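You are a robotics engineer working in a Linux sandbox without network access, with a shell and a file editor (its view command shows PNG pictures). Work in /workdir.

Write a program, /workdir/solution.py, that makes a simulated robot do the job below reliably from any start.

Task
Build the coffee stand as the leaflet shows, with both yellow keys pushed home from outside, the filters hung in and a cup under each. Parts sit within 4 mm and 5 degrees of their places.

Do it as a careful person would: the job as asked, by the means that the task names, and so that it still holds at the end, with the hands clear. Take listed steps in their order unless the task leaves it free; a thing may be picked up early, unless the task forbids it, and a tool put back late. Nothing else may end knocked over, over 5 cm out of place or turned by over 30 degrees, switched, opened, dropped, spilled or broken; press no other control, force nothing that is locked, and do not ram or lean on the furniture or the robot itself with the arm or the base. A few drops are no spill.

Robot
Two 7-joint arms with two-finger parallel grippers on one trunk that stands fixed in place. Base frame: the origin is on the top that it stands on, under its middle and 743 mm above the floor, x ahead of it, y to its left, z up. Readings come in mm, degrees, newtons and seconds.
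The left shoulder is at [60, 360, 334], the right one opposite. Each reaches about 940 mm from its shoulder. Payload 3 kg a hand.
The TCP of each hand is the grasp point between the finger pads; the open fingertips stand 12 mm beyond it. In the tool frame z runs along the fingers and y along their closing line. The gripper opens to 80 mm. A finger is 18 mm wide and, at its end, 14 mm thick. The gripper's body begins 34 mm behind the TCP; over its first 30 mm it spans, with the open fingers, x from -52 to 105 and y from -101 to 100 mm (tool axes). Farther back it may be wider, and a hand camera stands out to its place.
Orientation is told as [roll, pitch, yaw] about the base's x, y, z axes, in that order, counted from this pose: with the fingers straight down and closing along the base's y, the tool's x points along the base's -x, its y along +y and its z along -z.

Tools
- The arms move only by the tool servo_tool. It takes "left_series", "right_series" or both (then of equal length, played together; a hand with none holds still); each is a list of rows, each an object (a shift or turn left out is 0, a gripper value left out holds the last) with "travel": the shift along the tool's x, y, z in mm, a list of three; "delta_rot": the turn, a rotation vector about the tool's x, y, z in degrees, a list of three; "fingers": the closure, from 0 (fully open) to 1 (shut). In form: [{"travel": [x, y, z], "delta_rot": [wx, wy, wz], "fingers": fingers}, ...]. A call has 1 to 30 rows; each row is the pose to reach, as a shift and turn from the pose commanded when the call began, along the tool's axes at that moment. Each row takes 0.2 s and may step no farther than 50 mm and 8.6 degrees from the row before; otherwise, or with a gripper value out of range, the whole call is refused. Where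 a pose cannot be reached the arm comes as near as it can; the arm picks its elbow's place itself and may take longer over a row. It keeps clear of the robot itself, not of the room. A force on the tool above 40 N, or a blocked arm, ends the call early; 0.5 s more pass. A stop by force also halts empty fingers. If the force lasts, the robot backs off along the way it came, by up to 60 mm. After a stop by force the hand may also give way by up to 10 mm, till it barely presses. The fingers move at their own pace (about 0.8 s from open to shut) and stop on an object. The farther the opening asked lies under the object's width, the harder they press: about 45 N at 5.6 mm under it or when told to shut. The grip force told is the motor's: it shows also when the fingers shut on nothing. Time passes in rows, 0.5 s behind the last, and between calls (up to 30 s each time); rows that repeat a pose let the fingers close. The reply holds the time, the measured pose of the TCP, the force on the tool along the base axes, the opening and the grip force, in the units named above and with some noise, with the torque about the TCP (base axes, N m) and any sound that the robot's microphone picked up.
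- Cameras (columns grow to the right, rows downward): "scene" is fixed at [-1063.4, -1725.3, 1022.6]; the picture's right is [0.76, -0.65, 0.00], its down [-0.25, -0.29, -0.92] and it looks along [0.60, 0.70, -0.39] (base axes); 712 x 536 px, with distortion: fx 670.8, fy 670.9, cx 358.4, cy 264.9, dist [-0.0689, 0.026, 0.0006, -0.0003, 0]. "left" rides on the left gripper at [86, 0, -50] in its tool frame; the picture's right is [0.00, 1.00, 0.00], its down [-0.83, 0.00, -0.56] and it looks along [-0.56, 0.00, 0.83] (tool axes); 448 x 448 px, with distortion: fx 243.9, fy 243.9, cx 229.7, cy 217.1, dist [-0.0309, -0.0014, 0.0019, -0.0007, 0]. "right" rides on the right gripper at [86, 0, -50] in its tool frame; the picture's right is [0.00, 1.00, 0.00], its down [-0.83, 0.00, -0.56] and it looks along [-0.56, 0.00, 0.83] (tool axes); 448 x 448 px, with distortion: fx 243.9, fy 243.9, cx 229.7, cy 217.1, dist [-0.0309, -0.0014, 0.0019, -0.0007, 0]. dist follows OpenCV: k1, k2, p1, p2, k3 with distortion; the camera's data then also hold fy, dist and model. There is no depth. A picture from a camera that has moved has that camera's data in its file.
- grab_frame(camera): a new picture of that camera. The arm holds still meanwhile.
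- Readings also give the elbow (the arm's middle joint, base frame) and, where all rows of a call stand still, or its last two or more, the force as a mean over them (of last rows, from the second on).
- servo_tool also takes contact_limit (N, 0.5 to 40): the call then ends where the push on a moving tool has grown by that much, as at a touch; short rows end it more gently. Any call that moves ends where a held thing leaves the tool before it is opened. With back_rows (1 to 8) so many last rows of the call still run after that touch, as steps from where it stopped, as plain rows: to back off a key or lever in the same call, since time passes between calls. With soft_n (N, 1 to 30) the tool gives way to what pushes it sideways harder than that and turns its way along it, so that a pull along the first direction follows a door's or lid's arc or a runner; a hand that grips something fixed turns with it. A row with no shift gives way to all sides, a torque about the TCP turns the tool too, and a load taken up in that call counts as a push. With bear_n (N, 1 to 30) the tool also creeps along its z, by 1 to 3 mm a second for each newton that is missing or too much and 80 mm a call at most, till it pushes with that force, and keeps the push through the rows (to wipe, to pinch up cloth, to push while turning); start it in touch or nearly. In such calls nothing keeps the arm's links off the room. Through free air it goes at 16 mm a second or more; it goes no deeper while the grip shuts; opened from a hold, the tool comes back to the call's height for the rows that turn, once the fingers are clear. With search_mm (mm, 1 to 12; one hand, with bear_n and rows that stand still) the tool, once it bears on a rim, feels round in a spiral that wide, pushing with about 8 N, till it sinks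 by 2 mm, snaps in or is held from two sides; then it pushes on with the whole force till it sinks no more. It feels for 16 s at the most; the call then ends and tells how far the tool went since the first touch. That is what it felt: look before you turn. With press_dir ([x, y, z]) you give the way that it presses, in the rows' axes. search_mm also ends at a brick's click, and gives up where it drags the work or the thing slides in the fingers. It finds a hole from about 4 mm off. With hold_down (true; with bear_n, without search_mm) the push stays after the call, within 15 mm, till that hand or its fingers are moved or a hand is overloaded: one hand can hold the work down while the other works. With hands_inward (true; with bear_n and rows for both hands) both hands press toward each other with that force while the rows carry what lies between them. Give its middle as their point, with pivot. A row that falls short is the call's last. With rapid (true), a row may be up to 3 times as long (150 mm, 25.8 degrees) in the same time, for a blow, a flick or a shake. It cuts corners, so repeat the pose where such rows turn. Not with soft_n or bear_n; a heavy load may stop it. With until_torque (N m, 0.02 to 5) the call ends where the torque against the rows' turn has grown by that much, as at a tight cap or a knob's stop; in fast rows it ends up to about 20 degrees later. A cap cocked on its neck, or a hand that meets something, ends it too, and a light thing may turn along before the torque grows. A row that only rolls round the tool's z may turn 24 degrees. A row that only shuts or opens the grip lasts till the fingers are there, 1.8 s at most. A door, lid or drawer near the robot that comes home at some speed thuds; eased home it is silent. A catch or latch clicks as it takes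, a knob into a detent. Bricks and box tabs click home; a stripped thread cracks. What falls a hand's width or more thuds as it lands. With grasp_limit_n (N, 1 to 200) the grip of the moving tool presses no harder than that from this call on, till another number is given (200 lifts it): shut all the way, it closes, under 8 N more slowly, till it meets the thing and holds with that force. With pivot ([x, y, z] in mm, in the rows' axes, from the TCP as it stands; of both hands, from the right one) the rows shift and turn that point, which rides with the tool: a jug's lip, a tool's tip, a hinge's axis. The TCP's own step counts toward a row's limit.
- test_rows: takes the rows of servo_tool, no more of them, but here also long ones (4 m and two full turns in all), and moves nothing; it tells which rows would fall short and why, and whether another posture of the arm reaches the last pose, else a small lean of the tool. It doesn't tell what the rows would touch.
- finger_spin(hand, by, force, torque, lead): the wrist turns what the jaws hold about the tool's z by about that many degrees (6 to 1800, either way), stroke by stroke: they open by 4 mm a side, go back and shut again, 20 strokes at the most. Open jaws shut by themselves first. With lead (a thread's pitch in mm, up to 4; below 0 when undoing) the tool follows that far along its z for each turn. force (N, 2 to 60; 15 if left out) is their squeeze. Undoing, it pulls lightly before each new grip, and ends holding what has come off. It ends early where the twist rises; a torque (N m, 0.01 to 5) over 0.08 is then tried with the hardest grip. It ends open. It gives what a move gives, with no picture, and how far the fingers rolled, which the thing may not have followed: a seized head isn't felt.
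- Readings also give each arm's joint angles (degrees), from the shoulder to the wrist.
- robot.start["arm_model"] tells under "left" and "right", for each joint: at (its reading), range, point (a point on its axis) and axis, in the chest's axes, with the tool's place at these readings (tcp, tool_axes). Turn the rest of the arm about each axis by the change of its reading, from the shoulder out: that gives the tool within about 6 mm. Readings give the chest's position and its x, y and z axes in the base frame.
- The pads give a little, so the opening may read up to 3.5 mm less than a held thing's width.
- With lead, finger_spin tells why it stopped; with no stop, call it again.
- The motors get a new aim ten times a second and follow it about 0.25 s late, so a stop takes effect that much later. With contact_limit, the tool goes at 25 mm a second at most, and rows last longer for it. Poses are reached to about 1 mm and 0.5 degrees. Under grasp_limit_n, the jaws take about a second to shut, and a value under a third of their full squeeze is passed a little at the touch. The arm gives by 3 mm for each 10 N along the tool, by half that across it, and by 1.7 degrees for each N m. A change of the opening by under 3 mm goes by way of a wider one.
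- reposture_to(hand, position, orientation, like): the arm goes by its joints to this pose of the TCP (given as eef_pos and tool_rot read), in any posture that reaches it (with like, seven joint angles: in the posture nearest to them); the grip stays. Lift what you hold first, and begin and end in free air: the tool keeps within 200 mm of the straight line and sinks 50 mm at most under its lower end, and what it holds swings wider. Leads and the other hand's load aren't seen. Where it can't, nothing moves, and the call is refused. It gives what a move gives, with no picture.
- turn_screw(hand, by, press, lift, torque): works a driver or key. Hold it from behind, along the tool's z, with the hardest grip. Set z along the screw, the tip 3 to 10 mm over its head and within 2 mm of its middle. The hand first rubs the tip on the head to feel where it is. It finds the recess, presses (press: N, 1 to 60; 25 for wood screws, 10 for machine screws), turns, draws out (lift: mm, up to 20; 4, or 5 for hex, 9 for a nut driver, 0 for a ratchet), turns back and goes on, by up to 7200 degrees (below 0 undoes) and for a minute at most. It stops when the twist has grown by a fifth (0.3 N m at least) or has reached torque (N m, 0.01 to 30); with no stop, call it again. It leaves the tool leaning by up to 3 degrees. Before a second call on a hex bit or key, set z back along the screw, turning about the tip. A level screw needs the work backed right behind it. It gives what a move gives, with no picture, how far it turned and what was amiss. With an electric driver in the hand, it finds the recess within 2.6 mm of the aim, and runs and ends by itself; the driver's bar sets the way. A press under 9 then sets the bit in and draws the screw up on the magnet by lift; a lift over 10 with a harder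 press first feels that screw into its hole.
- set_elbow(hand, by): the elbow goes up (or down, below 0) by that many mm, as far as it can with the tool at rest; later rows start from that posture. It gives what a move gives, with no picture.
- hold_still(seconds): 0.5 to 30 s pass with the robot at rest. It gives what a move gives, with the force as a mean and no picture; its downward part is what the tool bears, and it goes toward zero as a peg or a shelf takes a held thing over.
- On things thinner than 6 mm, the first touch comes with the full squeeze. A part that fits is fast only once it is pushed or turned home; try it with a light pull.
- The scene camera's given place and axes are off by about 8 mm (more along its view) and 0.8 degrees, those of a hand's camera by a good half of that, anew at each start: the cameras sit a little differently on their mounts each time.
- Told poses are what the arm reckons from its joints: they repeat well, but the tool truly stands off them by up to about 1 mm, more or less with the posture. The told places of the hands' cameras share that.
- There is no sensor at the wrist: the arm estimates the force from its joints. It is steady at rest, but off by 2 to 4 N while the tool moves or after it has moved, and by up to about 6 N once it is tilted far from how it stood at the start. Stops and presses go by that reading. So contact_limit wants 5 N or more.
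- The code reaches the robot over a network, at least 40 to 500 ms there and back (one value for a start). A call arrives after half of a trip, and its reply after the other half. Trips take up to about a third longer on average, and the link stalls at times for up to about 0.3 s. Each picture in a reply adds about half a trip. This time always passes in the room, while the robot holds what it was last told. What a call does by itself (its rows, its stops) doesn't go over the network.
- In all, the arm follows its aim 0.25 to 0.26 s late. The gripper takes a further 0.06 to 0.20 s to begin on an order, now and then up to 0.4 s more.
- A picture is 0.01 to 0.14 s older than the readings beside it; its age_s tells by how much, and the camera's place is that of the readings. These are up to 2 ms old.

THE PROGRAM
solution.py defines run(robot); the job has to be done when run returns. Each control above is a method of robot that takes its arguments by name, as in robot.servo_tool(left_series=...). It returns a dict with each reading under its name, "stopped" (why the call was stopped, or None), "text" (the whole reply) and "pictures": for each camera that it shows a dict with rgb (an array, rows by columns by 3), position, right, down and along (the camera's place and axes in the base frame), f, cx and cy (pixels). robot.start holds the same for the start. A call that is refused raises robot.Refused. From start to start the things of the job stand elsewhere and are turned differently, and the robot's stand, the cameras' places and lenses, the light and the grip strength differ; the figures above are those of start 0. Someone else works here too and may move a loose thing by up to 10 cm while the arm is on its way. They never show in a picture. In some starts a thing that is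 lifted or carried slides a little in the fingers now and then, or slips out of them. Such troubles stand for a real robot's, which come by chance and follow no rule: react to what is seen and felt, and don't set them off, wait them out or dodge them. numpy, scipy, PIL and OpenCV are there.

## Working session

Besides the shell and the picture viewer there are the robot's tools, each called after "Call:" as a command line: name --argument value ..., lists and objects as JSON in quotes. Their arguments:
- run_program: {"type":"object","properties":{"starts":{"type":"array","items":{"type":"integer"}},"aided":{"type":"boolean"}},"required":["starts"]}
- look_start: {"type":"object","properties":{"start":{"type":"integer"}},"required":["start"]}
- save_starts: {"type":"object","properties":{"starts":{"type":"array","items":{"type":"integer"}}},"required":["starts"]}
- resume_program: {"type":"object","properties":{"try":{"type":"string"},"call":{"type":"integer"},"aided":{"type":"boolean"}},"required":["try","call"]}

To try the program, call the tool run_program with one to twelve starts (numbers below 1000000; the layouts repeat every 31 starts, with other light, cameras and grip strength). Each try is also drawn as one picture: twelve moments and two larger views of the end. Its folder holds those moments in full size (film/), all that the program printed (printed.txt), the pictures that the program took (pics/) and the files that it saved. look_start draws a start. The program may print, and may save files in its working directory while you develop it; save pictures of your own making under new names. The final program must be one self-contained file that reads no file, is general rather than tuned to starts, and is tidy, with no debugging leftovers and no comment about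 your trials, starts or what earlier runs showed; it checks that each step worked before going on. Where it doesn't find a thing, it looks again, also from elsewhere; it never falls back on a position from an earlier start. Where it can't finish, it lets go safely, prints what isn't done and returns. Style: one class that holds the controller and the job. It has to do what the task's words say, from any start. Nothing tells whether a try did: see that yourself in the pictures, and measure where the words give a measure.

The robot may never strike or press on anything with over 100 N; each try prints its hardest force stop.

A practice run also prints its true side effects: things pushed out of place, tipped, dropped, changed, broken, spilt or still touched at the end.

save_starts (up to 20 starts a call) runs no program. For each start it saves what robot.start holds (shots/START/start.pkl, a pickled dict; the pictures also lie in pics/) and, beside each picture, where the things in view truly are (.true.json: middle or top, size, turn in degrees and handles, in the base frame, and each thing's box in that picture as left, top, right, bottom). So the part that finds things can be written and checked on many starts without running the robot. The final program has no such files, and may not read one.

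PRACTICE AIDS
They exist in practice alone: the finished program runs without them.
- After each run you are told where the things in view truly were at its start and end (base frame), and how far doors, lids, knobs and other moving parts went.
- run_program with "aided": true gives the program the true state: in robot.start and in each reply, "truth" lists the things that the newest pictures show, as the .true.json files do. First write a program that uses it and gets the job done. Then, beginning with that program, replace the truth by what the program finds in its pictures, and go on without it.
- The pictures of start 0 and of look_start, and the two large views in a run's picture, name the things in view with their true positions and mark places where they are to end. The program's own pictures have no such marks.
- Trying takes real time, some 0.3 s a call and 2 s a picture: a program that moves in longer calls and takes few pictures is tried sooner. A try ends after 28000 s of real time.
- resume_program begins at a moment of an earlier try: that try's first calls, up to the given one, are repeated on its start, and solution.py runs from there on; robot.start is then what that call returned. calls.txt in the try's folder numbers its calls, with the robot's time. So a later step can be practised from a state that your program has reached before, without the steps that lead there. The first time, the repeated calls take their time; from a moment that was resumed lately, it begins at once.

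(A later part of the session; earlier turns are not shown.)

```bash
cd /workdir; cat src/60_plan.py; cat src/70_move.py
```

```text
    # ------------------------------------------------------------------- planning a move

    def hand_room(self, tools, opening, things, floor=0):
        """The room that the hand has at each pose; a coarse look first spares most of the work."""
        balls = hand_balls(opening)
        rooms = self.room(self.spread(tools, balls[::9]), things, 36, floor)
        close = np.flatnonzero((rooms > 0) & (rooms < 35))
        if len(close):
            rooms[close] = self.room(self.spread(np.array(tools)[close], balls), things, 15, floor)
        return np.minimum(rooms, 15)

    def stroke_room(self, tools, ways, opening, things, floor=0, shares=(0, 0.15, 0.35, 0.65, 1)):
        """The hand's least room on the straight ways that lead to the poses from the given offsets."""
        tools, rooms = np.array(tools), np.full(len(tools), 15.0)
        for share in shares:
            alive = np.flatnonzero(rooms > 0)
            if len(alive):
                poses = tools[alive]
                poses[:, :3, 3] += share * np.broadcast_to(ways, (len(tools), 3))[alive]
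                rooms[alive] = np.minimum(rooms[alive], self.hand_room(poses, opening, things, floor))
        return rooms

    @staticmethod
    def sweep_room(points, way, things):
        """The least gap between the things and points that are moved along a way of offsets."""
        steps = resample([(0, 0, 0), *way], 8)[0]
        return distance_to(things, (points + steps[:, None]).reshape(-1, 3), 12).min()

    def way_out(self, thing, others, movable, up):
        """The way on which a thing comes free, and the things that would be lifted with it."""
        points = points_of(thing)
        if thing.kind == 'key' and thing.pose[2, 3] > SHOULDER_Z:
            return [-36 * thing.pose[:3, 0], -36 * thing.pose[:3, 0] + up / 2], []
        if thing.kind != 'filter':
            burdens = [t for t in movable if self.sweep_room(points, [up], [t]) < (3 if t.kind == 'filter' else -1)]
            return [up / 9, up], burdens
        asides = [up / 9] + [carry(turn('z', yaw), step)
                             for step in ((20, 0, 25), (45, 0, 4)) for yaw in range(0, 360, 30)]
        ways = [[aside, aside * [1, 1, 0] + 1.2 * up] for aside in asides]
        rooms = [min(self.sweep_room(points[::2], way, others), 1.5) - 0.03 * np.hypot(*way[0][:2]) for way in ways]
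        return ways[np.argmax(rooms)], []

    def open_grasps(self, thing, grasps, others, movable, way):
        """The grasps that the hand can come in to, each with a cost and the things that are in its way."""
        found = []
        near = [t for t in others if distance_to([t], points_of(thing)[::5], 260).min() < 260]
        for opening, group in itertools.groupby(sorted(grasps, key=lambda g: g.opening), lambda g: g.opening):
            group = list(group)
            tools = np.array([thing.pose @ g.pose for g in group])
            costs = np.where(self.stroke_room(tools, -HOVER * tools[:, :3, 2], opening, [thing]) > 0.4, 0, np.inf)
            blockers = [[] for _ in group]
            for other in near:
                alive = np.flatnonzero(costs < np.inf)
                if not len(alive):
                    break
                rooms = self.stroke_room(tools[alive], -HOVER * tools[alive, :3, 2], opening, [other], -99)
                for offset in way:
                    shares = np.linspace(0, 1, int(np.linalg.norm(offset) / 30) + 2)[1:]
                    rooms = np.minimum(rooms, self.stroke_room(tools[alive], offset, opening, [other], -99, shares))
                blocked = rooms < (1 if other.kind != 'filter' else 7 if other.seat else 4)
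                costs[alive] += np.where(blocked, toll(other) if other in movable else np.inf, 1.5 * ramp(rooms, 12, 1))
                for i in alive[blocked]:
                    blockers[i].append(other)
            found += [Record(grasp=g, cost=g.cost + c, blockers=b)
                      for g, c, b in zip(group, costs, blockers) if c < np.inf]
        return sorted(found, key=lambda option: option.cost)

    def stroke(self, hand, postures, costs, tools, things, swing=0.9):
        """The first posture from which the arm follows a row of tool poses with ease, at its first pose."""
        low, high = self.arms[hand].limits
        for angles in postures[costs < np.inf]:
            found, reached = self.solve(hand, np.array(tools), np.tile(angles, (len(tools), 1)), pull=0, rounds=12)
            if (reached.all() and np.abs(found - angles).max() < swing
                    and np.minimum(found - low, high - found).min() > 0.1
                    and self.arm_room(hand, found, things, PARKED).min() > 6):
                return found[0]
        return None

    def pickups(self, thing, grasps, others, movable, way, effort=FAIR):
        """The ways in which either arm can come to a thing and take it along a way, the best first."""
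        grasps = [g for g in grasps if (thing.pose @ g.pose)[2, 2] < (-0.55 if effort < THOROUGH else 0)]
        options = self.open_grasps(thing, grasps, others, movable, way)
        spare = self.chance.permutation(np.arange(15, len(options)))[:effort]
        options = options[:15] + [options[i] for i in spare]
        found = []
        for hand in HANDS if options else ():
            tools = [thing.pose @ option.grasp.pose for option in options]
            reachings = self.postures(hand, tools, swung=effort == THOROUGH)
            for option, tool, postures, costs in zip(options, tools, *reachings):
                if costs[0] < np.inf:
                    stay = [t for t in others if t not in option.blockers]
                    row = [tool @ shift(z=-HOVER), tool, *(moved(tool, w) for w in way)]
                    taking = functools.cache(functools.partial(self.stroke, hand, postures, costs, row, stay))
                    cost = option.cost + costs[0] + self.doubt(hand, thing, option.grasp)
                    found.append(Record(thing=thing, hand=hand, grasp=option.grasp, blockers=option.blockers, way=way,
                                        cost=cost, taking=taking))
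        return sorted(found, key=lambda pickup: pickup.cost)

    def doubt(self, hand, thing, chosen):
        """A cost for ways that are like those that went wrong before."""
        return sum(0.4 + 1.5 * (gap(chosen.pose, frame)[1] < 20)
                   for other, kind, frame in self.failures if (other, kind) == (hand, thing.kind))

    def liftings(self, thing, others, movable=(), effort=FAIR):
        """The pickups that bring a thing clear of all around it: straight up or, at an arm's foot, outward."""
        out = min(((self.middle(thing) - arm.points[0]) * [1, 1, 0] for arm in self.arms.values()), key=np.linalg.norm)
        for up in (HOVER * UP, 70 * unit(out) + 55 * UP):
            way, burdens = self.way_out(thing, others, movable, up)
            found = self.pickups(thing, GRASPS[thing.kind](thing.pose[2, :3]), [t for t in others if t not in burdens],
                                 movable, way, effort)
            if np.linalg.norm(out) > 270 or any(pickup.taking() is not None for pickup in found):
                break
        for pickup in found:
            pickup.blockers = burdens + pickup.blockers
            pickup.cost += sum(map(toll, burdens))
        return found

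    def moves(self, pickups, goals, others):
        """Yields the ways to set a thing down at one of the goals after one of the pickups, the best first."""
        pairs = [(pickup.cost + goal.cost + 0.5 * (1 + tool[2, 2]), pickup, goal, tool)
                 for goal in goals for pickup in pickups
                 if (tool := goal.pose @ pickup.grasp.pose)[2, 2] < 0.3 and (pickup.grasp.seats or goal.place is None)]
        pairs = (pair for pair in sorted(pairs, key=lambda pair: pair[0]) if pair[1].taking() is not None
                 and self.hand_room([pair[3]], pair[1].grasp.opening, others, -3)[0] > 0.5)
        hung = [t for t in others if t.kind == 'filter' and t.seat]
        for _ in range(12):
            batch, options = list(itertools.islice(pairs, 50)), []
            for hand in HANDS:
                own = [pair for pair in batch if pair[1].hand == hand]
                if own:
                    before = [pair[1].taking() for pair in own]
                    options += zip(own, *self.postures(hand, [pair[3] for pair in own], before))
            for (cost, pickup, goal, tool), postures, costs in sorted(options, key=lambda o: o[0][0] + o[2][0]):
                ways = [*goal.way, -HOVER * tool[:3, 2]]
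                if costs[0] == np.inf or any(
                        self.stroke_room([tool] * len(ways), ways, pickup.grasp.opening, things, floor).min() < need
                        for things, floor, need in ((others, -3, 0.5), (hung, -99, 8))):
                    continue
                setting = self.stroke(pickup.hand, postures, costs, [moved(tool, w) for w in ways] + [tool], others)
                if setting is not None:
                    yield Record(**{**vars(pickup), 'cost': cost + costs[0]}, goal=goal, setting=setting)

    def all(self, kind):
        return [thing for thing in self.things if thing.kind == kind]

    def stand(self):
        """The base's pose, turned so that its y axis points to the front, where the handles go."""
        base = self.all('base')[0].pose if self.site is None else self.site
        return base if base[:3, 1] @ self.front > 0 else base @ turn('z', 180)

    def seats(self, kind, side, turns=None):
        """Where a thing of a kind may sit in the stand, on one side of its middle."""
        up, out = np.array([0, 0, 1.0]), side * self.stand()[:3, 0]
        if kind == 'upright':
            places = [shift(side * MORTISE_X, 0, BASE_TOP - TENON) @ turn('yz', -90, yaw) for yaw in (0, 180)]
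            way = [70 * up, (TENON + 12) * up]
        elif kind == 'board':
            places, way = [shift(z=SHOULDER_Z) @ turn('z', yaw) for yaw in (0, 180)], [85 * up, 50 * up]
        elif kind == 'key':
            places = [turn('z', 90 - 90 * side) @ shift(MORTISE_X + 7, 0, BOARD_TOP) @ turn('z', 180)]
            way = [42 * out + 50 * up, 42 * out + 3 * up]
        else:
            places = [shift(side * SEAT_X, 0, SEAT_Z if kind == 'cup' else BOARD_TOP) @ turn('z', 90 + yaw)
                      for yaw in turns or [0]]
            way = [70 * up, 15 * up] if kind == 'cup' else [125 * up, 95 * up]
        return [spot(self.stand() @ place, way, place=place, side=side, final=not turns) for place in places]

    def free_seats(self, thing, turns=None):
        """The seats that no other thing of its kind fills; those next to one that is still loose cost more."""
        fellows = [other for other in self.all(thing.kind) if other is not thing]
        taken = [other.seat.side for other in fellows if other.seat]
        seats = [seat for side in sides_of(thing.kind) if side not in taken
                 for seat in self.seats(thing.kind, side, turns)]
        for seat in seats if thing.kind == 'upright' else ():
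            nearest = distance_to(list(filter(self.loose, fellows)), seat.pose[None, :3, 3], 300)[0]
            seat.cost += 2 * ramp(nearest, 300, 100)
        return seats

    def homes(self):
        """The goals for the rack when it goes back: its own place, or very near it."""
        home = self.all('rack')[0].pose if self.rack_home is None else self.rack_home
        others = [t for t in self.things if t.kind != 'rack' and not self.loose(t)]
        offsets = [(0, 0, 0)] + [carry(turn('z', way), (far, 0, 0)) for far in (16, 34) for way in range(0, 360, 60)]
        homes = [spot(moved(home, offset) @ turn('z', yaw), LOWERING, np.linalg.norm(offset) / 10 + abs(yaw) / 8,
                      final=True) for offset in offsets for yaw in (0, -14, 14)]
        return [goal for goal in homes if distance_to(others, points_of(part('rack', goal.pose)), 5).min() > 3]

    def built(self, kinds):
        """The stand's parts of these kinds, as they will sit."""
        return [part(kind, self.stand() if kind == 'base' else self.seats(kind, side)[0].pose)
                for kind in kinds for side in sides_of(kind)]

    @staticmethod
    def loose(thing):
        return thing.kind in ASIDE and thing.seat is None

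    def chart_table(self, views):
        """Notes which points lie well within the table's top; returns further nooks where a thing may lie."""
        xs, ys = (np.arange(low - 100, high + 100, 20) for low, high in TABLE)
        points = lattice(xs, ys, [0])
        bare, seen = np.zeros(len(points)), np.zeros(len(points))
        for view in views:
            shown = self.in_sight(view, points, self.things)
            bare[shown] += self.sample(self.colour(view, 'plain'), self.project(view, points[shown]))
            seen += shown
        nearest, robot = distance_to(self.found(), points, 300), distance_to(self.all('trunk'), points, 90)
        top = ((bare > 0.7 * seen) | (nearest < 60) | (robot < 90)) & (nearest < 300)
        top = top.reshape(len(xs), -1).astype(np.uint8)
        if not len(self.top):
            self.top = points[cv2.erode(top, np.ones((7, 7)), borderValue=0).ravel() > 0, :2]
        within = cv2.erode(cv2.morphologyEx(top, cv2.MORPH_CLOSE, np.ones((7, 7))), np.ones((5, 5)), borderValue=0)
        doubt = np.exp(-bare / 2) * (nearest > 4) * (robot > 10) * (points[:, 0] > 40)
        doubt, nooks = cv2.GaussianBlur(within * doubt.reshape(top.shape), (0, 0), 1.5).ravel(), []
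        while doubt.any() and len(nooks) < 4 + 4 * self.searches:
            nooks.append(points[np.argmax(doubt)] + 20 * UP)
            doubt[np.linalg.norm(points - nooks[-1], axis=1) < 180] = 0
        return nooks[-4:]

    def off_top(self, points):
        """How far each point lies beside the inner part of the table's top, once that is known."""
        return np.linalg.norm(points[:, None, :2] - self.top, axis=2).min(1) if len(self.top) else np.zeros(len(points))

    def chart_brink(self):
        points = lattice(*[np.arange(low - 100, high + 100, 20) for low, high in TABLE], [120])
        self.brink = points[(self.off_top(points) > 50) | (distance_to(self.all('leaflet'), points, 1) < 1), :2]

    def inland(self, points):
        """How far each point lies from the places where a thing would be lost if it fell."""
        return np.linalg.norm(points[:, None, :2] - self.brink, axis=2).min(1, initial=500)

    def rests(self, thing, clear_of, count):
        """Places on the table, as goals, where a thing is in nobody's way and easy to take up again."""
        kind, ways, tries = thing.kind, ways_to_lay(thing), 20000
        reserved = self.built(STEPS[:1])
        if self.rack_home is not None and kind != 'rack':
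            reserved.append(part('rack', self.rack_home))
        if self.site is not None:
            reserved.append(part('base', blend(self.all('base')[0].pose, self.site, 0.5)))
        places = self.top[self.chance.integers(len(self.top), size=tries)] + self.chance.uniform(-8, 8, (tries, 2))
< truncated lines 241-253 >
..., needs):
            probes = points[fits[:tries if step > 1 else 1500], ::step]
            free = distance_to(things, probes.reshape(-1, 3), need + 1) > need
            fits = fits[:len(probes)][free.reshape(probes.shape[:2]).all(1)]
        crowding = self.all('rack') if kind != 'rack' and any(map(self.loose, self.all('upright'))) else []
        crowding += self.all('leaflet') + self.all('trunk') if kind in ('cup', 'key', 'filter') else []
        gaps, spare, leeway = (distance_to(things, points[fits].reshape(-1, 3), 230).reshape(-1, points.shape[1]).min(1)
                               for things in (self.besides(thing), reserved, crowding))
        outward = places[fits, None] - [arm.points[0, :2] for arm in self.arms.values()]
        reach = np.linalg.norm(outward, axis=2)
        costs = (ramp(gaps, 110, 20) + ramp(spare, 130, 45) + ramp(leeway, 230, 130) + ramp(reach.min(1), 560, 720)
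                 + 1.5 * ramp(self.inland(places[fits]), 170, 70) * (kind != 'rack')
                 + np.linalg.norm(places[fits] - self.middle(thing)[:2], axis=1) / (200 if kind == 'rack' else 700))
        ranks = costs + 2 * ramp(reach.min(1), 360, 220) + ramp(reach.max(1), 700, 900) * (kind != 'rack')
        if kind == 'upright':       # it is stood up most easily when its head points away from an arm
            away = (unit(outward) * afters[fits, None, :2, 0]).sum(2) * (np.abs(reach - 500) < 180)
            ranks += 2 * ramp(away.max(1), 0.9, 0.3)
        if kind == 'rack':          # it is safest when it can stay just over the table, and is hardly turned
            for i in np.argsort(ranks)[:150]:
                skims = gap(thing.pose, afters[fits[i]])[1] < 60 and not self.swept(thing, afters[fits[i]])
                ranks[i], costs[i] = ranks[i] - 4 * skims, costs[i] - 4 * skims
            costs += 4
        best = np.argsort(ranks + self.chance.uniform(0, 0.7, len(fits)))[:count]
        return [spot(frames[i] @ ways[lyings[i]].pose, LOWERING, cost + ways[lyings[i]].cost, after=afters[i])
                for i, cost in zip(fits[best], costs[best])]

    def later_world(self, thing):
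        """The other things as they will be when a thing's turn has come."""
        earlier = STEPS[:(*STEPS, 'rack').index(thing.kind)]
        return [t for t in self.besides(thing) if t.kind not in earlier] + self.built(earlier)

    def onward(self, thing, rest):
        """What it will cost to bring a thing from a rest to its place, when its turn has come."""
        others = self.later_world(thing)
        pickups = self.liftings(part(thing.kind, rest.after), others, effort=BRIEF)
        seats = self.homes() if thing.kind == 'rack' else self.free_seats(thing)
        if move := next(self.moves(pickups, [seat for seat in seats if rest.side in (None, seat.side)], others), None):
            return min(move.cost, 15)
        if thing.kind == 'filter' and rest.place is None:
            if move := next(self.moves(pickups, self.free_seats(thing, ASKEW), others), None):
                return min(move.cost + DETOUR, 15)
        return 15 if any(pickup.taking() is not None for pickup in pickups) else 25

    def detour(self, thing, pickups, rests):
        """The best move to one of the rests, counting the way on from there."""
        best, tried = None, []
        for move in self.moves(pickups, rests, self.besides(thing)):
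            if move.goal not in tried:
                tried.append(move.goal)
                onward = self.onward(thing, move.goal)
                move.cost += DETOUR + onward
                best = move if best is None or move.cost < best.cost else best
                if len(tried) > 14 or (len(tried) > 2 and best.cost < move.cost - onward + 7):
                    break
        return best

    def move_aside(self, thing, pickups, keep=()):
        """The best move to a rest on the table; where the handiest rests don't serve, many more are weighed."""
        best = None
        for count in (45, 600) if any(pickup.taking() is not None for pickup in pickups) else ():
            move = self.detour(thing, pickups, self.rests(thing, keep, count))
            best = min(filter(None, (best, move)), key=lambda m: m.cost, default=None)
            if best and best.cost < pickups[0].cost + DETOUR + 15:
                break
        return best

    def best_move(self, thing, pickups, goals, keep):
        """The cheapest move to one of the goals, straight or by way of a rest; with no goals, to a rest."""
        move = next(self.moves(pickups, goals, self.besides(thing)), None)
        if move is None and goals and thing.kind == 'filter' and thing.seat is None:
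            move = self.detour(thing, pickups, self.free_seats(thing, ASKEW))
        if move is None or (move.cost > pickups[0].cost + 6 and thing.kind != 'filter'):
            move = min(filter(None, (move, self.move_aside(thing, pickups, keep))), key=lambda m: m.cost, default=None)
        return move

    def next_move(self, thing, goals=(), keep=()):
        """The next move toward bringing a thing to one of the goals, or else out of the way of `keep`."""
        others = self.besides(thing)
        movable = [t for t in others if self.loose(t) and t not in keep]
        for effort in (FAIR, THOROUGH):
            pickups = self.liftings(thing, others, movable, effort)
            while move := pickups and self.best_move(thing, pickups, goals, keep):
                if not move.blockers:
                    return move
                blocker = min(move.blockers, key=lambda t: t.kind != 'filter')
                strokes = [part('stroke', moved(thing.pose @ move.grasp.pose, offset)) for offset in (0, move.way[-1])]
                if first := self.next_move(blocker, (), [*keep, thing, *strokes]):
                    return Record(**{**vars(first), 'cost': move.cost})
                movable.remove(blocker)
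                pickups = [pickup for pickup in pickups if blocker not in pickup.blockers]
        return None

    def choose_site(self):
        """A pose for the base at which both its ends are in easy reach; None if it may stay."""
        base = self.all('base')[0]
        fixed = [t for t in self.besides(base) if not self.loose(t)]
        shoulders = np.array([arm.points[0, :2] for arm in self.arms.values()])
        square = np.clip(-heading(base.pose) % 180 - 90, -24, 24)
        options = []
        for x, y, spin in lattice(np.arange(-120, 260, 12), np.arange(-180, 260, 12), (0, square / 2, square)):
            site = moved(base.pose, (x, y, 0)) @ turn('z', spin)
            reach = np.linalg.norm(carry(site, [(s * 186, 0, 0) for s in SIDES])[:, None, :2] - shoulders, axis=2)
            cramp = 12 * ramp(reach.min(), 305, 250) + 6 * ramp(reach.max(), 780, 900) + abs(square - spin) / 20
            options.append((cramp + np.hypot(x, y) / 150 + bool(x or y or spin), site))
        best, least = None, np.inf
        for cost, site in sorted(options, key=lambda option: option[0])[:400]:
            if cost < least:
                cost += 12 * ramp(distance_to(fixed, carry(site, BASE_RIM), 200).min(), 125, 45)
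                cost += sum(ASIDE.get(t.kind, np.inf) for t in self.swept(base, site)) / 2
                best, least = (site, cost) if cost < least else (best, least)
        return best if best is not None and max(gap(best, base.pose)) > 1 else None

    def swept(self, thing, placed):
        """The things that the base or the rack would hit on a straight way over the table to a pose."""
        body = BASE_RIM if thing.kind == 'base' else load_points(thing.kind)[::3]
        shares = np.linspace(0, 1, int(max(gap(thing.pose, placed)) / 10) + 2)
        points = np.vstack([carry(blend(thing.pose, placed, share), body) for share in shares])
        return [t for t in self.besides(thing)
                if distance_to([t], points, 12).min() < min(distance_to([t], points[:len(body)], 12).min() - 1, 8)]

    def may_skim(self, move):
        """Whether the held rack can be kept just over the table all the way to its goal."""
        hand, thing, others = move.hand, move.thing, self.besides(move.thing)
        tools = [self.bring(hand, blend(thing.pose, move.goal.pose, share)) for share in np.linspace(0, 1, 12)]
        return (not self.swept(thing, move.goal.pose) and self.hand_room(tools, move.grasp.opening, others).min() > 3
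                and self.stroke(hand, self.joints(hand)[None], np.zeros(1), tools, others, 1.4) is not None)

    def hemmed_in(self, thing):
        """Whether the parts that come before a thing will make it hard to take from where it lies."""
        later = self.later_world(thing)
        stand = [t for t in later if t not in self.things]
        if distance_to(stand, points_of(thing), 150).min() > 140:
            return False
        costs = [next((p.cost for p in self.liftings(thing, things, [t for t in self.things if self.loose(t)], BRIEF)
                       if p.grasp.seats and p.taking() is not None), np.inf)
                 for things in (later, [t for t in later if t not in stand])]
        return costs[0] >= costs[1] + 2

    # ------------------------------------------------------------------- moving the arms

    def act(self, control, **arguments):
        """Calls a control and notes the readings; tells why the call was stopped, or None."""
        self.state = getattr(self.robot, control)(**arguments)
        stopped = self.state['stopped'] or ('it leant on something' if 'leant on' in self.state['text'] else None)
        if stopped and 'left the tool' in stopped:
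            self.state = self.robot.hold_still(seconds=1)
            self.ncall += 1  #DEV
        for hand, thing in self.held.items():
            if thing:
                thing.pose = self.tool(hand) @ thing.in_hand
                if self.opening(hand) < self.grip[hand] / 2:
                    self.lose(hand)
        return stopped

    def lose(self, hand):
        """Notes that the held thing has fallen, and that it may have hit others."""
        thing, self.held[hand] = self.held[hand], None
        thing.pose = moved(thing.pose, -max(points_of(thing)[:, 2].min(), 0) * UP)
        for other in self.found():
            other.sure &= bool(distance_to([other], points_of(thing)[::4], 60).min() > 50 or other.kind == 'leaflet')
        thing.match = 0.0
        self.set_fingers(hand, self.grip[hand])
        raise Setback(f'the {thing.kind} slipped out of the fingers')

    def opening(self, hand):
        return self.state[hand + '_opening']

    def force(self, hand):
        return np.array(self.state[hand + '_contact_force'])

    def slide(self, hand, target, speed=120, **options):
        """Moves the tool straight to a pose; tells why it was stopped on the way, or None."""
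        start = self.tool(hand)
        distance, angle = gap(start, target)
        count = int(min(max(5 * distance / speed, angle / 5), 29)) + 1
        steps = [inverse(start) @ blend(start, target, (i + 1) / count) for i in range(count)]
        rows = [dict(travel=step[:3, 3].tolist(),
                     delta_rot=Rotation.from_matrix(step[:3, :3]).as_rotvec(degrees=True).tolist()) for step in steps]
        return self.act('servo_tool', **{hand + '_series': rows}, **options)

    def feel(self, hand, target, limit=7, speed=25):
        """Moves the tool slowly toward a pose till it touches something; tells how far short it stays."""
        self.slide(hand, target, speed, contact_limit=limit)
        return gap(self.tool(hand), target)[0]

    def glide(self, hand, target, speed=120):
        """Moves the tool straight to a pose through free air, and makes sure that it gets there."""
        stopped = self.slide(hand, target, speed)
        if stopped or differ(self.tool(hand), target, 5, 3):
            raise Setback(f'the {hand} arm fell short of its aim')

    def set_fingers(self, hand, opening):
        """Opens or shuts the fingers; tells why they were stopped, or None."""
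        if abs(opening - self.opening(hand)) <= 1:
            return None
        return self.act('servo_tool', **{hand + '_series': [dict(fingers=1 - opening / 80)]})

    def swing(self, hand, goal):
        """Turns the joints evenly to a posture, in pieces that keep close to that way; tells whether it got there."""
        start = self.joints(hand)
        for angles in np.linspace(start, goal, int(np.abs(goal - start).max() / 1.0) + 2)[1:]:
            tool = self.forward(hand, angles)[0][0]
            try:
                stopped = self.act('reposture_to', hand=hand, position=tool[:3, 3].tolist(),
                                   orientation=roll_pitch_yaw(tool @ DOWN), like=np.degrees(angles).tolist())
            except self.robot.Refused:
                return False
            if stopped and 'left the tool' not in stopped:
                self.rise(hand)
                return False
        return gap(self.tool(hand), tool)[0] < 15

    def rise(self, hand):
        """Draws the tool back or up a little, whichever leaves it more room."""
        tools = [self.tool(hand) @ shift(z=-40), moved(self.tool(hand), 40 * UP)]
        self.feel(hand, tools[np.argmax(self.hand_room(tools, self.opening(hand), self.besides(self.held[hand])))], 15)

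    def limits(self, hand):
        """The margin, climb and inset of a route, the most careful first: loads are kept low and over the table."""
        loaded = [(25, 80, 110), (25, 180, 110), (18, 180, 70), (25, 180, 0)]
        return loaded * bool(self.held[hand]) + [(25, 750, 0), (14, 750, 0), (7, 750, 0)]

    def travel(self, hand, goal):
        """Brings an arm to a posture through free air; where it is stopped, it tries by another way."""
        if np.abs(self.joints(hand) - goal).max() < (0.1 if goal is PARKED else 0.02):
            return
        for attempt in range(4):
            way = next(filter(None, (self.route(hand, self.joints(hand), goal, self.opening(hand), *limit, attempt > 0)
                                     for limit in self.limits(hand))), None)
            if way and all(self.swing(hand, angles) for angles in way):
                return
            self.note('!! no way' if way is None else '!! stopped', hand, np.degrees(self.joints(hand)), np.degrees(goal))  #DEV
            if way is None and attempt:
                break
            if way is None:
                self.rise(hand)
        self.arms[hand].dead_ends += [] if goal is PARKED else [goal]
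        raise Setback(f'no free way for the {hand} arm')

    def go(self, hand, goal, opening=None):
        """Brings an arm to a posture, after the other one has got out of its way."""
        self.travel(HANDS[hand == 'left'], PARKED)
        if opening:
            self.set_fingers(hand, opening)
        self.travel(hand, goal)

    def look(self, hand):
        return self.make_view(hand, self.robot.grab_frame(camera=hand)['pictures'][hand])
```

```bash
cd /workdir; sed -n 119,170p runs/026_start132/log.txt | cut -c1-260; echo ...; sed -n 443,480p runs/026_start132/log.txt | cut -c1-260; echo; sed -n 357,407p runs/026_start39/log.txt | cut -c1-220
```

```text
[92 198s r440] MOVE base left to None False [275.3 129.3  -0. ] cost 0.5 w 43
[93 200s r444]   repos r dq=9 [ 382.5 -754.4  294.8] F [-0.5  0.7  1.4] op 33.7 
[94 203s r447]   repos r dq=0 [  95.  -763.2  459.3] F [0.9 1.5 0.1] op 33.7 
[95 205s r449]   servo l  [ 95.2 763.6 459.5] F [ 1.3 -1.6  0. ] op 60.2 
[96 208s r455]   repos l dq=1 [451.1 615.  362.6] F [ 1.  -2.2  1.9] op 60.2 
[97 210s r458]   repos l dq=11 [532.7 190.5 248.7] F [1.  0.6 0.8] op 60.2 
[98 214s r463]   repos l dq=2 [ 204.2 -129.   129.8] F [ 0.5 -1.8  0.7] op 60.2 
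[99 214s r464]   look l
[99 214s r465] confirm base 0.58 222 [0.2 0. ]
[100 216s r467]   servo l  [ 204.2 -118.8   80. ] F [-0.1 -2.   1.2] op 60.2 
[101 221s r477]   servo l contac=7 [ 203.1 -111.8   40.7] F [-0.3 -1.2  1.8] op 60.2 TOUCH
[102 223s r481]   servo l  [ 202.8 -111.8   40.7] F [-0.1 -1.1  1.6] op 41.8 
[103 224s r483]   servo l  [ 202.8 -111.8   40.7] F [ 0.  -1.   1.8] op 41.8 
[105 228s r491]   servo l  [212.9 -78.5  43.5] F [ 0.3 -0.4  0.3] op 42.0 
[106 230s r494]   servo l  [212.9 -78.5  43.5] F [ 0.1 -0.4  0. ] op 60.0 
[107 231s r497]   servo l  [213.  -82.8  68.3] F [-0.1 -0.9 -0.6] op 60.0 
[108 233s r499]   servo l  [215.2 -96.5 131.5] F [-0.5  0.   0.4] op 60.0 
[108 233s r499] SETBACK the base slipped out of the fingers
[108 233s r499] CHECKPOINT 108
[109 234s r502]   servo l  [215.2 -96.6 131.3] F [-0.7 -0.1  0.7] op 80.0 
[110 236s r504]   repos l dq=1 [234.9 -22.5 220.8] F [ 2.  -1.5  0.7] op 80.0 
[111 236s r505]   look l
[112 238s r508]   repos l dq=0 [277.4 -64.9 214.4] F [0.5 0.6 1.3] op 80.0 
[113 240s r511]   repos l dq=3 [326.7 -98.8 196.1] F [-0.1 -0.9  1.4] op 80.0 
[114 240s r514]   look l
[115 243s r517]   repos l dq=3 [ 322.6 -114.9  235.6] F [ 0.2 -1.5  0.1] op 80.0 
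[116 245s r520]   repos l dq=8 [ 299.7 -131.2  283.5] F [ 0.6 -0.8 -1.1] op 80.0 
[117 246s r522]   repos l dq=9 [ 191.6 -132.8  220.9] F [0.9 0.9 0.2] op 80.0 
[118 246s r523]   look l
[118 246s r523] confirm base 0.24 519 [18.7  0.7]
[118 246s r524] seek base True [ 209.2 -102.    15. ] [-0. -0.  1.] 0.88 False
[118 246s r524]     truth [([210.0, -102.0, 15.0], -177.0, 0)] [([210.0, -102.0, 15.0], -177.0)] mine [([209.2, -102.0, 15.0], 3)]
[118 246s r524] confirm cup 0.77 105 [2.6 0.2]
[118 246s r525] MOVE base right to None False [269.2 138.   -0. ] cost 1.1 w 43
[119 251s r530]   repos l dq=1 [528.2 196.9 302. ] F [0.2 0.2 0.2] op 80.0 
[120 254s r534]   repos l dq=2 [441.7 615.8 383.1] F [ 0.3 -1.   0.6] op 80.0 
[121 256s r539]   repos l dq=0 [ 94.9 762.7 459.5] F [1.6 0.3 0.7] op 80.0 
[122 258s r541]   servo r  [  95.3 -763.4  459. ] F [-0.2  0.3  0.5] op 59.8 
[123 260s r545]   repos r dq=2 [ 392.7 -604.5  338.1] F [ 0.8 -0.2  0.4] op 59.8 
[124 264s r549]   repos r dq=1 [ 437.1 -274.4  223.1] F [ 0.5 -0.1  1.7] op 59.8 
[125 266s r553]   repos r dq=4 [207.7 -66.4 124.5] F [1.4 1.6 1.5] op 59.8 
[126 266s r555]   look r
[126 266s r555] confirm base 0.73 228 [0.8 0.1]
[127 268s r557]   servo r  [208.2 -85.9  79.3] F [2.2 1.5 1.1] op 59.8 
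[128 274s r566]   servo r contac=7 [ 211.1 -101.7   42.2] F [1.8 1.5 1.5] op 59.6 TOUCH
[129 276s r570]   servo r  [ 210.7 -101.7   42.3] F [1.9 1.4 0.9] op 41.8 
[130 276s r572]   servo r  [ 210.7 -101.7   42.3] F [2.2 1.4 1.4] op 41.8 
[131 278s r575]   servo r  [212.4 -90.9  42.4] F [2.8 4.7 1. ] op 41.8 stopped in row 5 (right hand): the force on the tool passed its limit at 40 N (the readings are from after the
[132 280s r577]   servo r  [211.8 -92.2  42.3] F [1.3 1.9 1.5] op 59.8 
[133 281s r579]   servo r  [211.1 -81.7  65.2] F [2.2 1.4 0.1] op 59.8 
[134 284s r581]   servo r  [211.1 -53.1 124.7] F [1.9 0.9 0.9] op 59.8 
[134 284s r581] SETBACK the base was stopped on its way
...
[348 668s r1123] MOVE base right to None False [274.4 149.1  -0. ] cost 4.7 w 43
[349 671s r1125]   servo r  [143.8  33.6 196.9] F [1.5 0.5 0.7] op 59.9 
[350 673s r1127]   repos r dq=5 [179.1  29.3 174.3] F [-0.1  1.6  1.2] op 59.9 
[351 676s r1129]   repos r dq=5 [208.9  20.4 149.5] F [1.1 1.2 1.1] op 59.9 
[352 678s r1130]   repos r dq=2 [233.2   5.6 124.1] F [1.  1.4 1.3] op 59.9 
[353 678s r1132]   look r
[353 678s r1132] confirm base 0.74 230 [0.5 0.4]
[354 680s r1134]   servo r  [236.6 -15.3  79.3] F [1.7 2.6 1.6] op 59.9 
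[355 686s r1138]   servo r contac=7 [238.  -31.   42.4] F [1.3 2.  1.3] op 59.9 TOUCH
[356 688s r1141]   servo r  [238.2 -30.9  42.5] F [1.8 1.9 1. ] op 41.8 
[357 689s r1142]   servo r  [238.2 -30.9  42.5] F [1.3 2.1 1.8] op 41.8 
[358 694s r1150]   servo r  [255.6  55.8  42.6] F [-1.9 -9.1  4.6] op 41.9 
[359 699s r1159]   servo r  [273.6 149.7  43.1] F [-2.1 -7.   5.6] op 42.0 
[360 700s r1161]   servo r contac=12 [273.6 149.7  42.8] F [ -4.6 -11.2  12.9] op 42.0 
[361 702s r1163]   servo r  [273.4 149.7  42.8] F [1.1 2.6 1.6] op 59.9 
[362 704s r1164]   servo r  [268.8 160.4  63.5] F [2.1 1.2 0.2] op 59.9 
[363 705s r1166]   servo r  [261.8 169.5  93.6] F [ 0.9  2.  -0.3] op 59.9 
[363 705s r1166] CHECKPOINT 363
[364 706s r1167]   servo r  [262.1 170.3  93.8] F [1.1 1.  0. ] op 79.9 
[365 709s r1170]   repos r dq=0 [236.3 -37.2 288.2] F [2.1 1.2 0.8] op 79.9 
[366 711s r1172]   repos r dq=0 [327.9 126.7 220.7] F [2.4 0.5 1.8] op 79.9 
[367 711s r1173]   look r
[368 714s r1176]   repos r dq=7 [ 568.1 -250.   316.6] F [ 1.4 -0.2  0.2] op 79.9 
[369 718s r1179]   repos r dq=2 [ 437.  -637.9  397.4] F [-0.3  0.2  0.6] op 79.9 
[370 721s r1182]   repos r dq=0 [  95.4 -763.5  459.1] F [ 1.2 -0.4  0.6] op 79.9 
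[371 724s r1185]   repos l dq=0 [402.7 557.3 320.7] F [ 0.9 -0.3  0. ] op 79.8 
[372 726s r1188]   repos l dq=1 [367.9 214.9 196.4] F [ 1.8 -0.6  1.2] op 79.8 
[373 726s r1189]   look l
[374 730s r1192]   repos l dq=2 [402.8 556.6 321. ] F [ 1.4 -0.3  0.6] op 79.8 
[375 733s r1195]   repos l dq=1 [ 95.7 763.7 458.7] F [ 0.8 -1.1  1. ] op 79.8 
[376 735s r1197]   repos r dq=1 [ 458.9 -595.6  380.5] F [0.5 0.6 0.9] op 79.9 
[377 738s r1200]   repos r dq=1 [ 525.  -176.   299.8] F [ 1.1  0.3 -0.4] op 79.9 
[378 740s r1203]   repos r dq=4 [218.  128.7 221.3] F [-0.2 -1.   0.1] op 79.9 
[379 740s r1204]   look r
[379 740s r1204] confirm base 0.84 535 [7.6 2.4]
[379 740s r1204] seek base True [276.3 142.7  15. ] [0. 0. 1.] 0.84 False
[379 740s r1204]     truth [([276.0, 143.0, 15.0], -151.0, 0)] [([276.0, 143.0, 15.0], -151.0)] mine [([276.3, 142.7, 15.0], 29)]
[379 740s r1216] MOVE cup left to None False [296.7 -86.8   0. ] cost 8.8 w 55.5

[279 470s r909] MOVE base left to None False [279.3 157.4  -0. ] cost 3.0 w 43
[280 474s r915]   repos r dq=1 [ 525.5 -268.9  289. ] F [ 0.5 -1.3 -0.2] op 79.8 
[281 476s r917]   repos r dq=2 [ 416.4 -630.9  378.8] F [-0.6 -1.7 -0.2] op 79.8 
[282 478s r919]   repos r dq=1 [  95.2 -762.8  459.2] F [-1.  -1.  -0.8] op 79.8 
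[283 479s r920]   servo l  [ 96.3 763.9 458.8] F [-0.9  0.3 -1.1] op 60.1 
[284 482s r923]   repos l dq=1 [532.8 583.1 283.9] F [ 0.4 -0.1 -1.1] op 60.1 
[285 484s r925]   repos l dq=3 [226.    1.9 124.4] F [-0.4  1.   0.5] op 60.1 
[286 484s r926]   look l
[286 484s r926] confirm base 0.67 240 [0.4 0. ]
[287 486s r929]   servo l  [229.8 -18.5  79. ] F [-1.8  0.7  1.5] op 60.1 
[288 491s r934]   servo l contac=7 [231.4 -35.7  42.3] F [-0.5  0.8  1.6] op 60.1 stopped in row 22 (left hand): the force on the tool passed its limit at 40 N (the readings are from after the
[289 492s r936]   servo l  [231.7 -35.6  42.2] F [-0.5  0.5  2.2] op 41.9 
[290 493s r938]   servo l  [231.7 -35.6  42.2] F [-0.5  0.8  2.1] op 41.9 
[291 498s r947]   servo l  [253.5  59.3  43.9] F [-4.8 -8.   5. ] op 41.9 
[292 503s r958]   servo l  [278.  157.4  42.9] F [ -3.5 -13.2  13.9] op 42.1 
[293 504s r960]   servo l contac=12 [278.3 157.3  41.9] F [-7.7 -9.9 13.1] op 42.1 
[294 506s r962]   servo l  [278.2 157.4  41.9] F [-1.4  0.3 -0.4] op 60.1 
[295 507s r963]   servo l  [275.7 168.4  61.9] F [-0.6  1.5  0.8] op 60.1 
[296 508s r964]   servo l  [271.3 173.6  78.7] F [-0.5  1.  -1.2] op 60.1 
[296 508s r964] CHECKPOINT 296
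[297 511s r967]   repos l dq=2 [469.  513.3 128.7] F [ 1.   0.  -2.2] op 60.1 
[298 513s r969]   repos l dq=0 [273.3 787.8 306.3] F [ 1.2 -0.2  0.7] op 60.1 
[299 516s r971]   repos l dq=1 [ 95.5 763.6 458.9] F [-0.9 -0.4 -0.2] op 60.1 
[300 518s r974]   repos r dq=1 [ 430.5 -647.3  387.1] F [ 0. -2.  0.] op 79.8 
[301 521s r976]   repos r dq=14 [ 573.3 -282.   297.3] F [-1.3 -1.7 -2.2] op 79.8 
[302 523s r979]   repos r dq=1 [373.1  92.3 196.1] F [ 0.1  0.8 -0.1] op 79.8 
[303 523s r981]   look r
[304 523s r981]   reposture_to right REFUSED it found no way there; nothing moved [ 38.  18.  15. 114.   9.  64. -64.] [ 68.  11.  14. 123. -43.  62. -39.] [226. 154. 223.]
[304 523s r981] !! stopped right [ 37.5  18.5  14.9 113.8   9.2  63.5 -64.1] [ 68.5  11.3  13.6 122.7 -43.1  61.8 -39.2]
[305 525s r983]   repos r dq=0 [345.2 126.6 270.7] F [ 0.  -1.  -0.4] op 79.8 
[306 525s r984]   reposture_to right REFUSED it found no way there; nothing moved [ 52.   8.   6. 118.   7.  58. -63.] [ 68.  11.  14. 123. -43.  62. -39.] [226. 154. 223.]
[306 525s r984] !! stopped right [ 51.7   7.9   6.3 117.5   7.   57.6 -62.7] [ 68.5  11.3  13.6 122.7 -43.1  61.8 -39.2]
[307 526s r986]   repos r dq=1 [263.4 140.6 320.5] F [-0.3 -1.2  0.3] op 79.8 
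[308 526s r986]   reposture_to right REFUSED it found no way there; nothing moved [ 55.   0.  11. 120.   8.  61. -54.] [ 68.  11.  14. 123. -43.  62. -39.] [226. 154. 223.]
[308 526s r986] !! stopped right [ 55.3   0.   10.6 120.2   8.   61.  -54.4] [ 68.5  11.3  13.6 122.7 -43.1  61.8 -39.2]
[309 527s r987]   repos r dq=1 [326.5 100.8 364.7] F [-0.1 -2.4 -1.6] op 79.8 
[310 527s r987]   reposture_to right REFUSED it found no way there; nothing moved [ 51.  -3.   7. 117.   8.  68. -62.] [ 68.  11.  14. 123. -43.  62. -39.] [226. 154. 223.]
[310 527s r987] !! stopped right [ 50.8  -2.9   6.8 116.8   7.8  68.3 -61.7] [ 68.5  11.3  13.6 122.7 -43.1  61.8 -39.2]
[311 530s r989]   repos r dq=2 [270.7 136.1 227.7] F [-0.4 -2.9  0.6] op 79.8 
[312 530s r990]   look r
[313 532s r992]   repos r dq=1 [ 575.3 -251.2  311.9] F [ 1.6 -0.8  0.3] op 79.8 
[314 534s r994]   repos r dq=2 [ 431.5 -660.7  388.1] F [ 0.1 -0.2 -0.3] op 79.8 
[315 536s r995]   repos r dq=1 [  95.3 -763.2  459.6] F [-1.7 -1.1  0. ] op 79.8 
[316 537s r996]   servo l  [ 95.6 763.5 458.9] F [-0.4  0.4  0.1] op 80.1 
[317 540s r998]   repos l dq=0 [402.1 560.7 320.1] F [-1.2  0.4  0.6] op 80.1 
[318 542s r1001]   repos l dq=1 [373.3 222.1 196.3] F [ 0.2 -0.3  1.8] op 80.1 
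[319 542s r1002]   look l
[319 542s r1002] confirm base 0.86 531 [7.  3.1]
[319 542s r1002] seek base True [281.1 151.1  15. ] [ 0. -0.  1.] 0.86 False
[319 542s r1002]     truth [([282.0, 151.0, 15.0], -152.0, 0)] [([282.0, 151.0, 15.0], -152.0)] mine [([281.1, 151.1, 15.0], 28)]
[319 542s r1009] MOVE filter right to None False [286.5 -47.6  37.5] cost 4.8 w 5
```

```bash
cd /workdir; grep -n "base" src/10_shapes.py src/00_head.py | head -20; grep -n "SEAT_X\|SEAT_Z\|BASE_TOP" src/00_head.py src/10_shapes.py | head; cat devhook.py
```

```text
src/10_shapes.py:103:def base_shape():
src/10_shapes.py:259:SHAPES = dict(base=base_shape(), board=board_shape(), upright=upright_shape(), key=key_shape(),
src/00_head.py:5:Lengths are in mm, forces in N; poses are 4 x 4 matrices in the robot's base frame.
src/10_shapes.py:92:MORTISE_X, SEAT_X = 125.0, 52.0         # from the stand's middle to an upright and to a cup
src/10_shapes.py:93:BASE_TOP, SEAT_Z, TENON = 30.0, 27.0, 20.0
src/10_shapes.py:105:    seats = [shell([(0, SEAT_Z + 5), (26, SEAT_Z + 5)], 5, shift(s * SEAT_X)) for s in SIDES]
src/10_shapes.py:106:    lines = [frame_line(0, 155, 65, BASE_TOP)]
src/10_shapes.py:107:    lines += [frame_line(s * MORTISE_X, 7.5, 18.5, BASE_TOP) for s in SIDES]
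src/10_shapes.py:108:    return shape([box((-155, -65, 0), (155, 65, BASE_TOP))], mortises + seats, lines)
src/10_shapes.py:113:    holes += [shell([(0, -9), (0, 23)], 34, shift(s * SEAT_X)) for s in SIDES]
src/10_shapes.py:114:    lines = [frame_line(0, 155, 50, z) for z in (0, 14)] + [ring(s * SEAT_X, 34, z) for s in SIDES for z in (0, 14)]
src/10_shapes.py:167:    holes = [shell([(0, 80), (0, 110)], 34, shift(s * SEAT_X)) for s in SIDES]
src/10_shapes.py:168:    lines = [frame_line(0, 110, 45, 100)] + [ring(s * SEAT_X, 34, 100) for s in SIDES]
# ---- dev only
import sys, time, pickle, os, traceback, json, warnings
np.set_printoptions(precision=1, suppress=True, linewidth=200)
LIMIT = 1500
STOP_AFTER_BASE = True
class Dev(CoffeeStand):
    def __init__(self, robot):
        self.logf = open('log.txt', 'w'); self.t0 = time.time(); self.ncall = 0; self.truth = robot.start.get('truth')
        if robot.start.get('t', 1) > 0.01:
            d, c = [l.split() for l in open('/workdir/resume.txt') if l.split()[0].split('start')[1].split('_')[0] == str(start_no())][-1]
            vars(self).update(pickle.load(open('/workdir/runs/%s/ck%s.pkl' % (d, c), 'rb')))
            [(t.__dict__.setdefault('pinches', int(t.__dict__.get('checked', 0))), t.__dict__.setdefault('rough', False)) for t in self.things]
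            self.robot = robot; self.resumed = True; self.state = dict(self.state, **robot.start)
        else:
            self.resumed = False
            super().__init__(robot)
    def checkpoint(self):
        d = {k: v for k, v in vars(self).items() if k not in ('robot', 'logf', 't0', 'resumed')}
        d['state'] = {k: v for k, v in self.state.items() if k != 'pictures'}
        pickle.dump(d, open('ck%d.pkl' % self.ncall, 'wb')); self.log('CHECKPOINT', self.ncall)
    def log(self, *a):
        print('[%d %.0fs r%.0f]' % (self.ncall, self.state['t'], time.time() - self.t0), *[round(float(x), 2) if isinstance(x, float) else x for x in a], file=self.logf, flush=True)
    def note(self, *a):
        self.log(*a)
        if STOP_AFTER_BASE and a[0] == 'MOVE' and a[1] != 'base' and self.all('base')[0].shifts and self.site is None: raise SystemExit('base done')
        if a[0] in ('set', 'seek', 'sits') and self.truth:
            key = dict(filter='cloth', board='board', base='base').get(a[1], a[1])
            self.log('    truth', [(t['centre'], t['yaw'], t.get('tilt')) for t in self.truth if key in t['name']], [(t['centre'], t['yaw']) for t in self.truth if 'base' in t['name']], 'mine', [(self.middle(t).round(1).tolist(), round(heading(t.pose))) for t in self.all(a[1])])
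    def act(self, control, **k):
        self.ncall += 1
        if self.ncall > LIMIT: raise SystemExit('DEV LIMIT')
        h = k.get('hand') or ('left' if 'left_series' in k else 'right')
        try:
            r = super().act(control, **k)
        except self.robot.Refused as e:
            self.log(' ', control, h, 'REFUSED', e, np.degrees(self.joints(h)).round(), np.round(k.get('like', 0)), np.round(k.get('position', 0))); raise
        s = self.state
        extra = ' '.join('%s=%s' % (a[:6], b) for a, b in k.items() if a not in ('hand', 'left_series', 'right_series', 'position', 'orientation', 'like', 'press_dir'))
        if control == 'reposture_to': extra = 'dq=%.0f' % np.abs(np.array(k['like']) - s[h + '_joint angles']).max()
        snd = [l for l in s['text'].splitlines() if 'sound' in l.lower() or 'heard' in l.lower() or 'micro' in l.lower()]
        self.log(' ', control[:5], h[0], extra, np.array(s[h + '_eef_pos']), 'F', np.array(s[h + '_contact_force']), 'op', s[h + '_opening'], ('TOUCH' if 'as much as was asked' in (r or '') else (r or '')[:110]), *snd)
        odd = [l for l in s['text'].splitlines() if not l.startswith(('t:', 'left', 'right', 'chest', 'stopped', 'stops so'))]
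        if odd: self.log('     TEXT', ' | '.join(odd)[:400])
        return r
    def look(self, hand):
        self.ncall += 1
        r = self.robot.grab_frame(camera=hand); self.truth = r.get('truth')
        shot = dict(cam=hand, pic=r['pictures'][hand], st={k: v for k, v in self.state.items() if k != 'pictures'}, truth=r.get('truth'), call=self.ncall,
                    things=[Record(**vars(t)) for t in self.things], mount=dict(self.mount), tint=dict(self.table_tint), held={h: next((i for i, t in enumerate(self.things) if t is self.held[h]), None) for h in HANDS})
        pickle.dump(shot, open('shot%03d.pkl' % self.ncall, 'wb'))
        self.log('  look', hand[0])
        return self.make_view(hand, r['pictures'][hand])
    def load_world(self, n):
        self.things, self.mount, self.table_tint, self.top = pickle.load(open('/workdir/sv/full%d.pkl' % n, 'rb'))
        self.things = [part(t.kind, t.pose) for t in self.things]
def start_no():
    return int(os.getcwd().split('start')[-1].split('_')[0])
def run(robot):
    job = Dev(robot)
    pickle.dump({k: v for k, v in robot.start.items() if k != 'pictures'}, open('start.pkl', 'wb'))
    try:
        main(job)
    except (Exception, SystemExit):
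        job.log(traceback.format_exc()); print(traceback.format_exc()[-400:])
def main(job):
    job.build()
```

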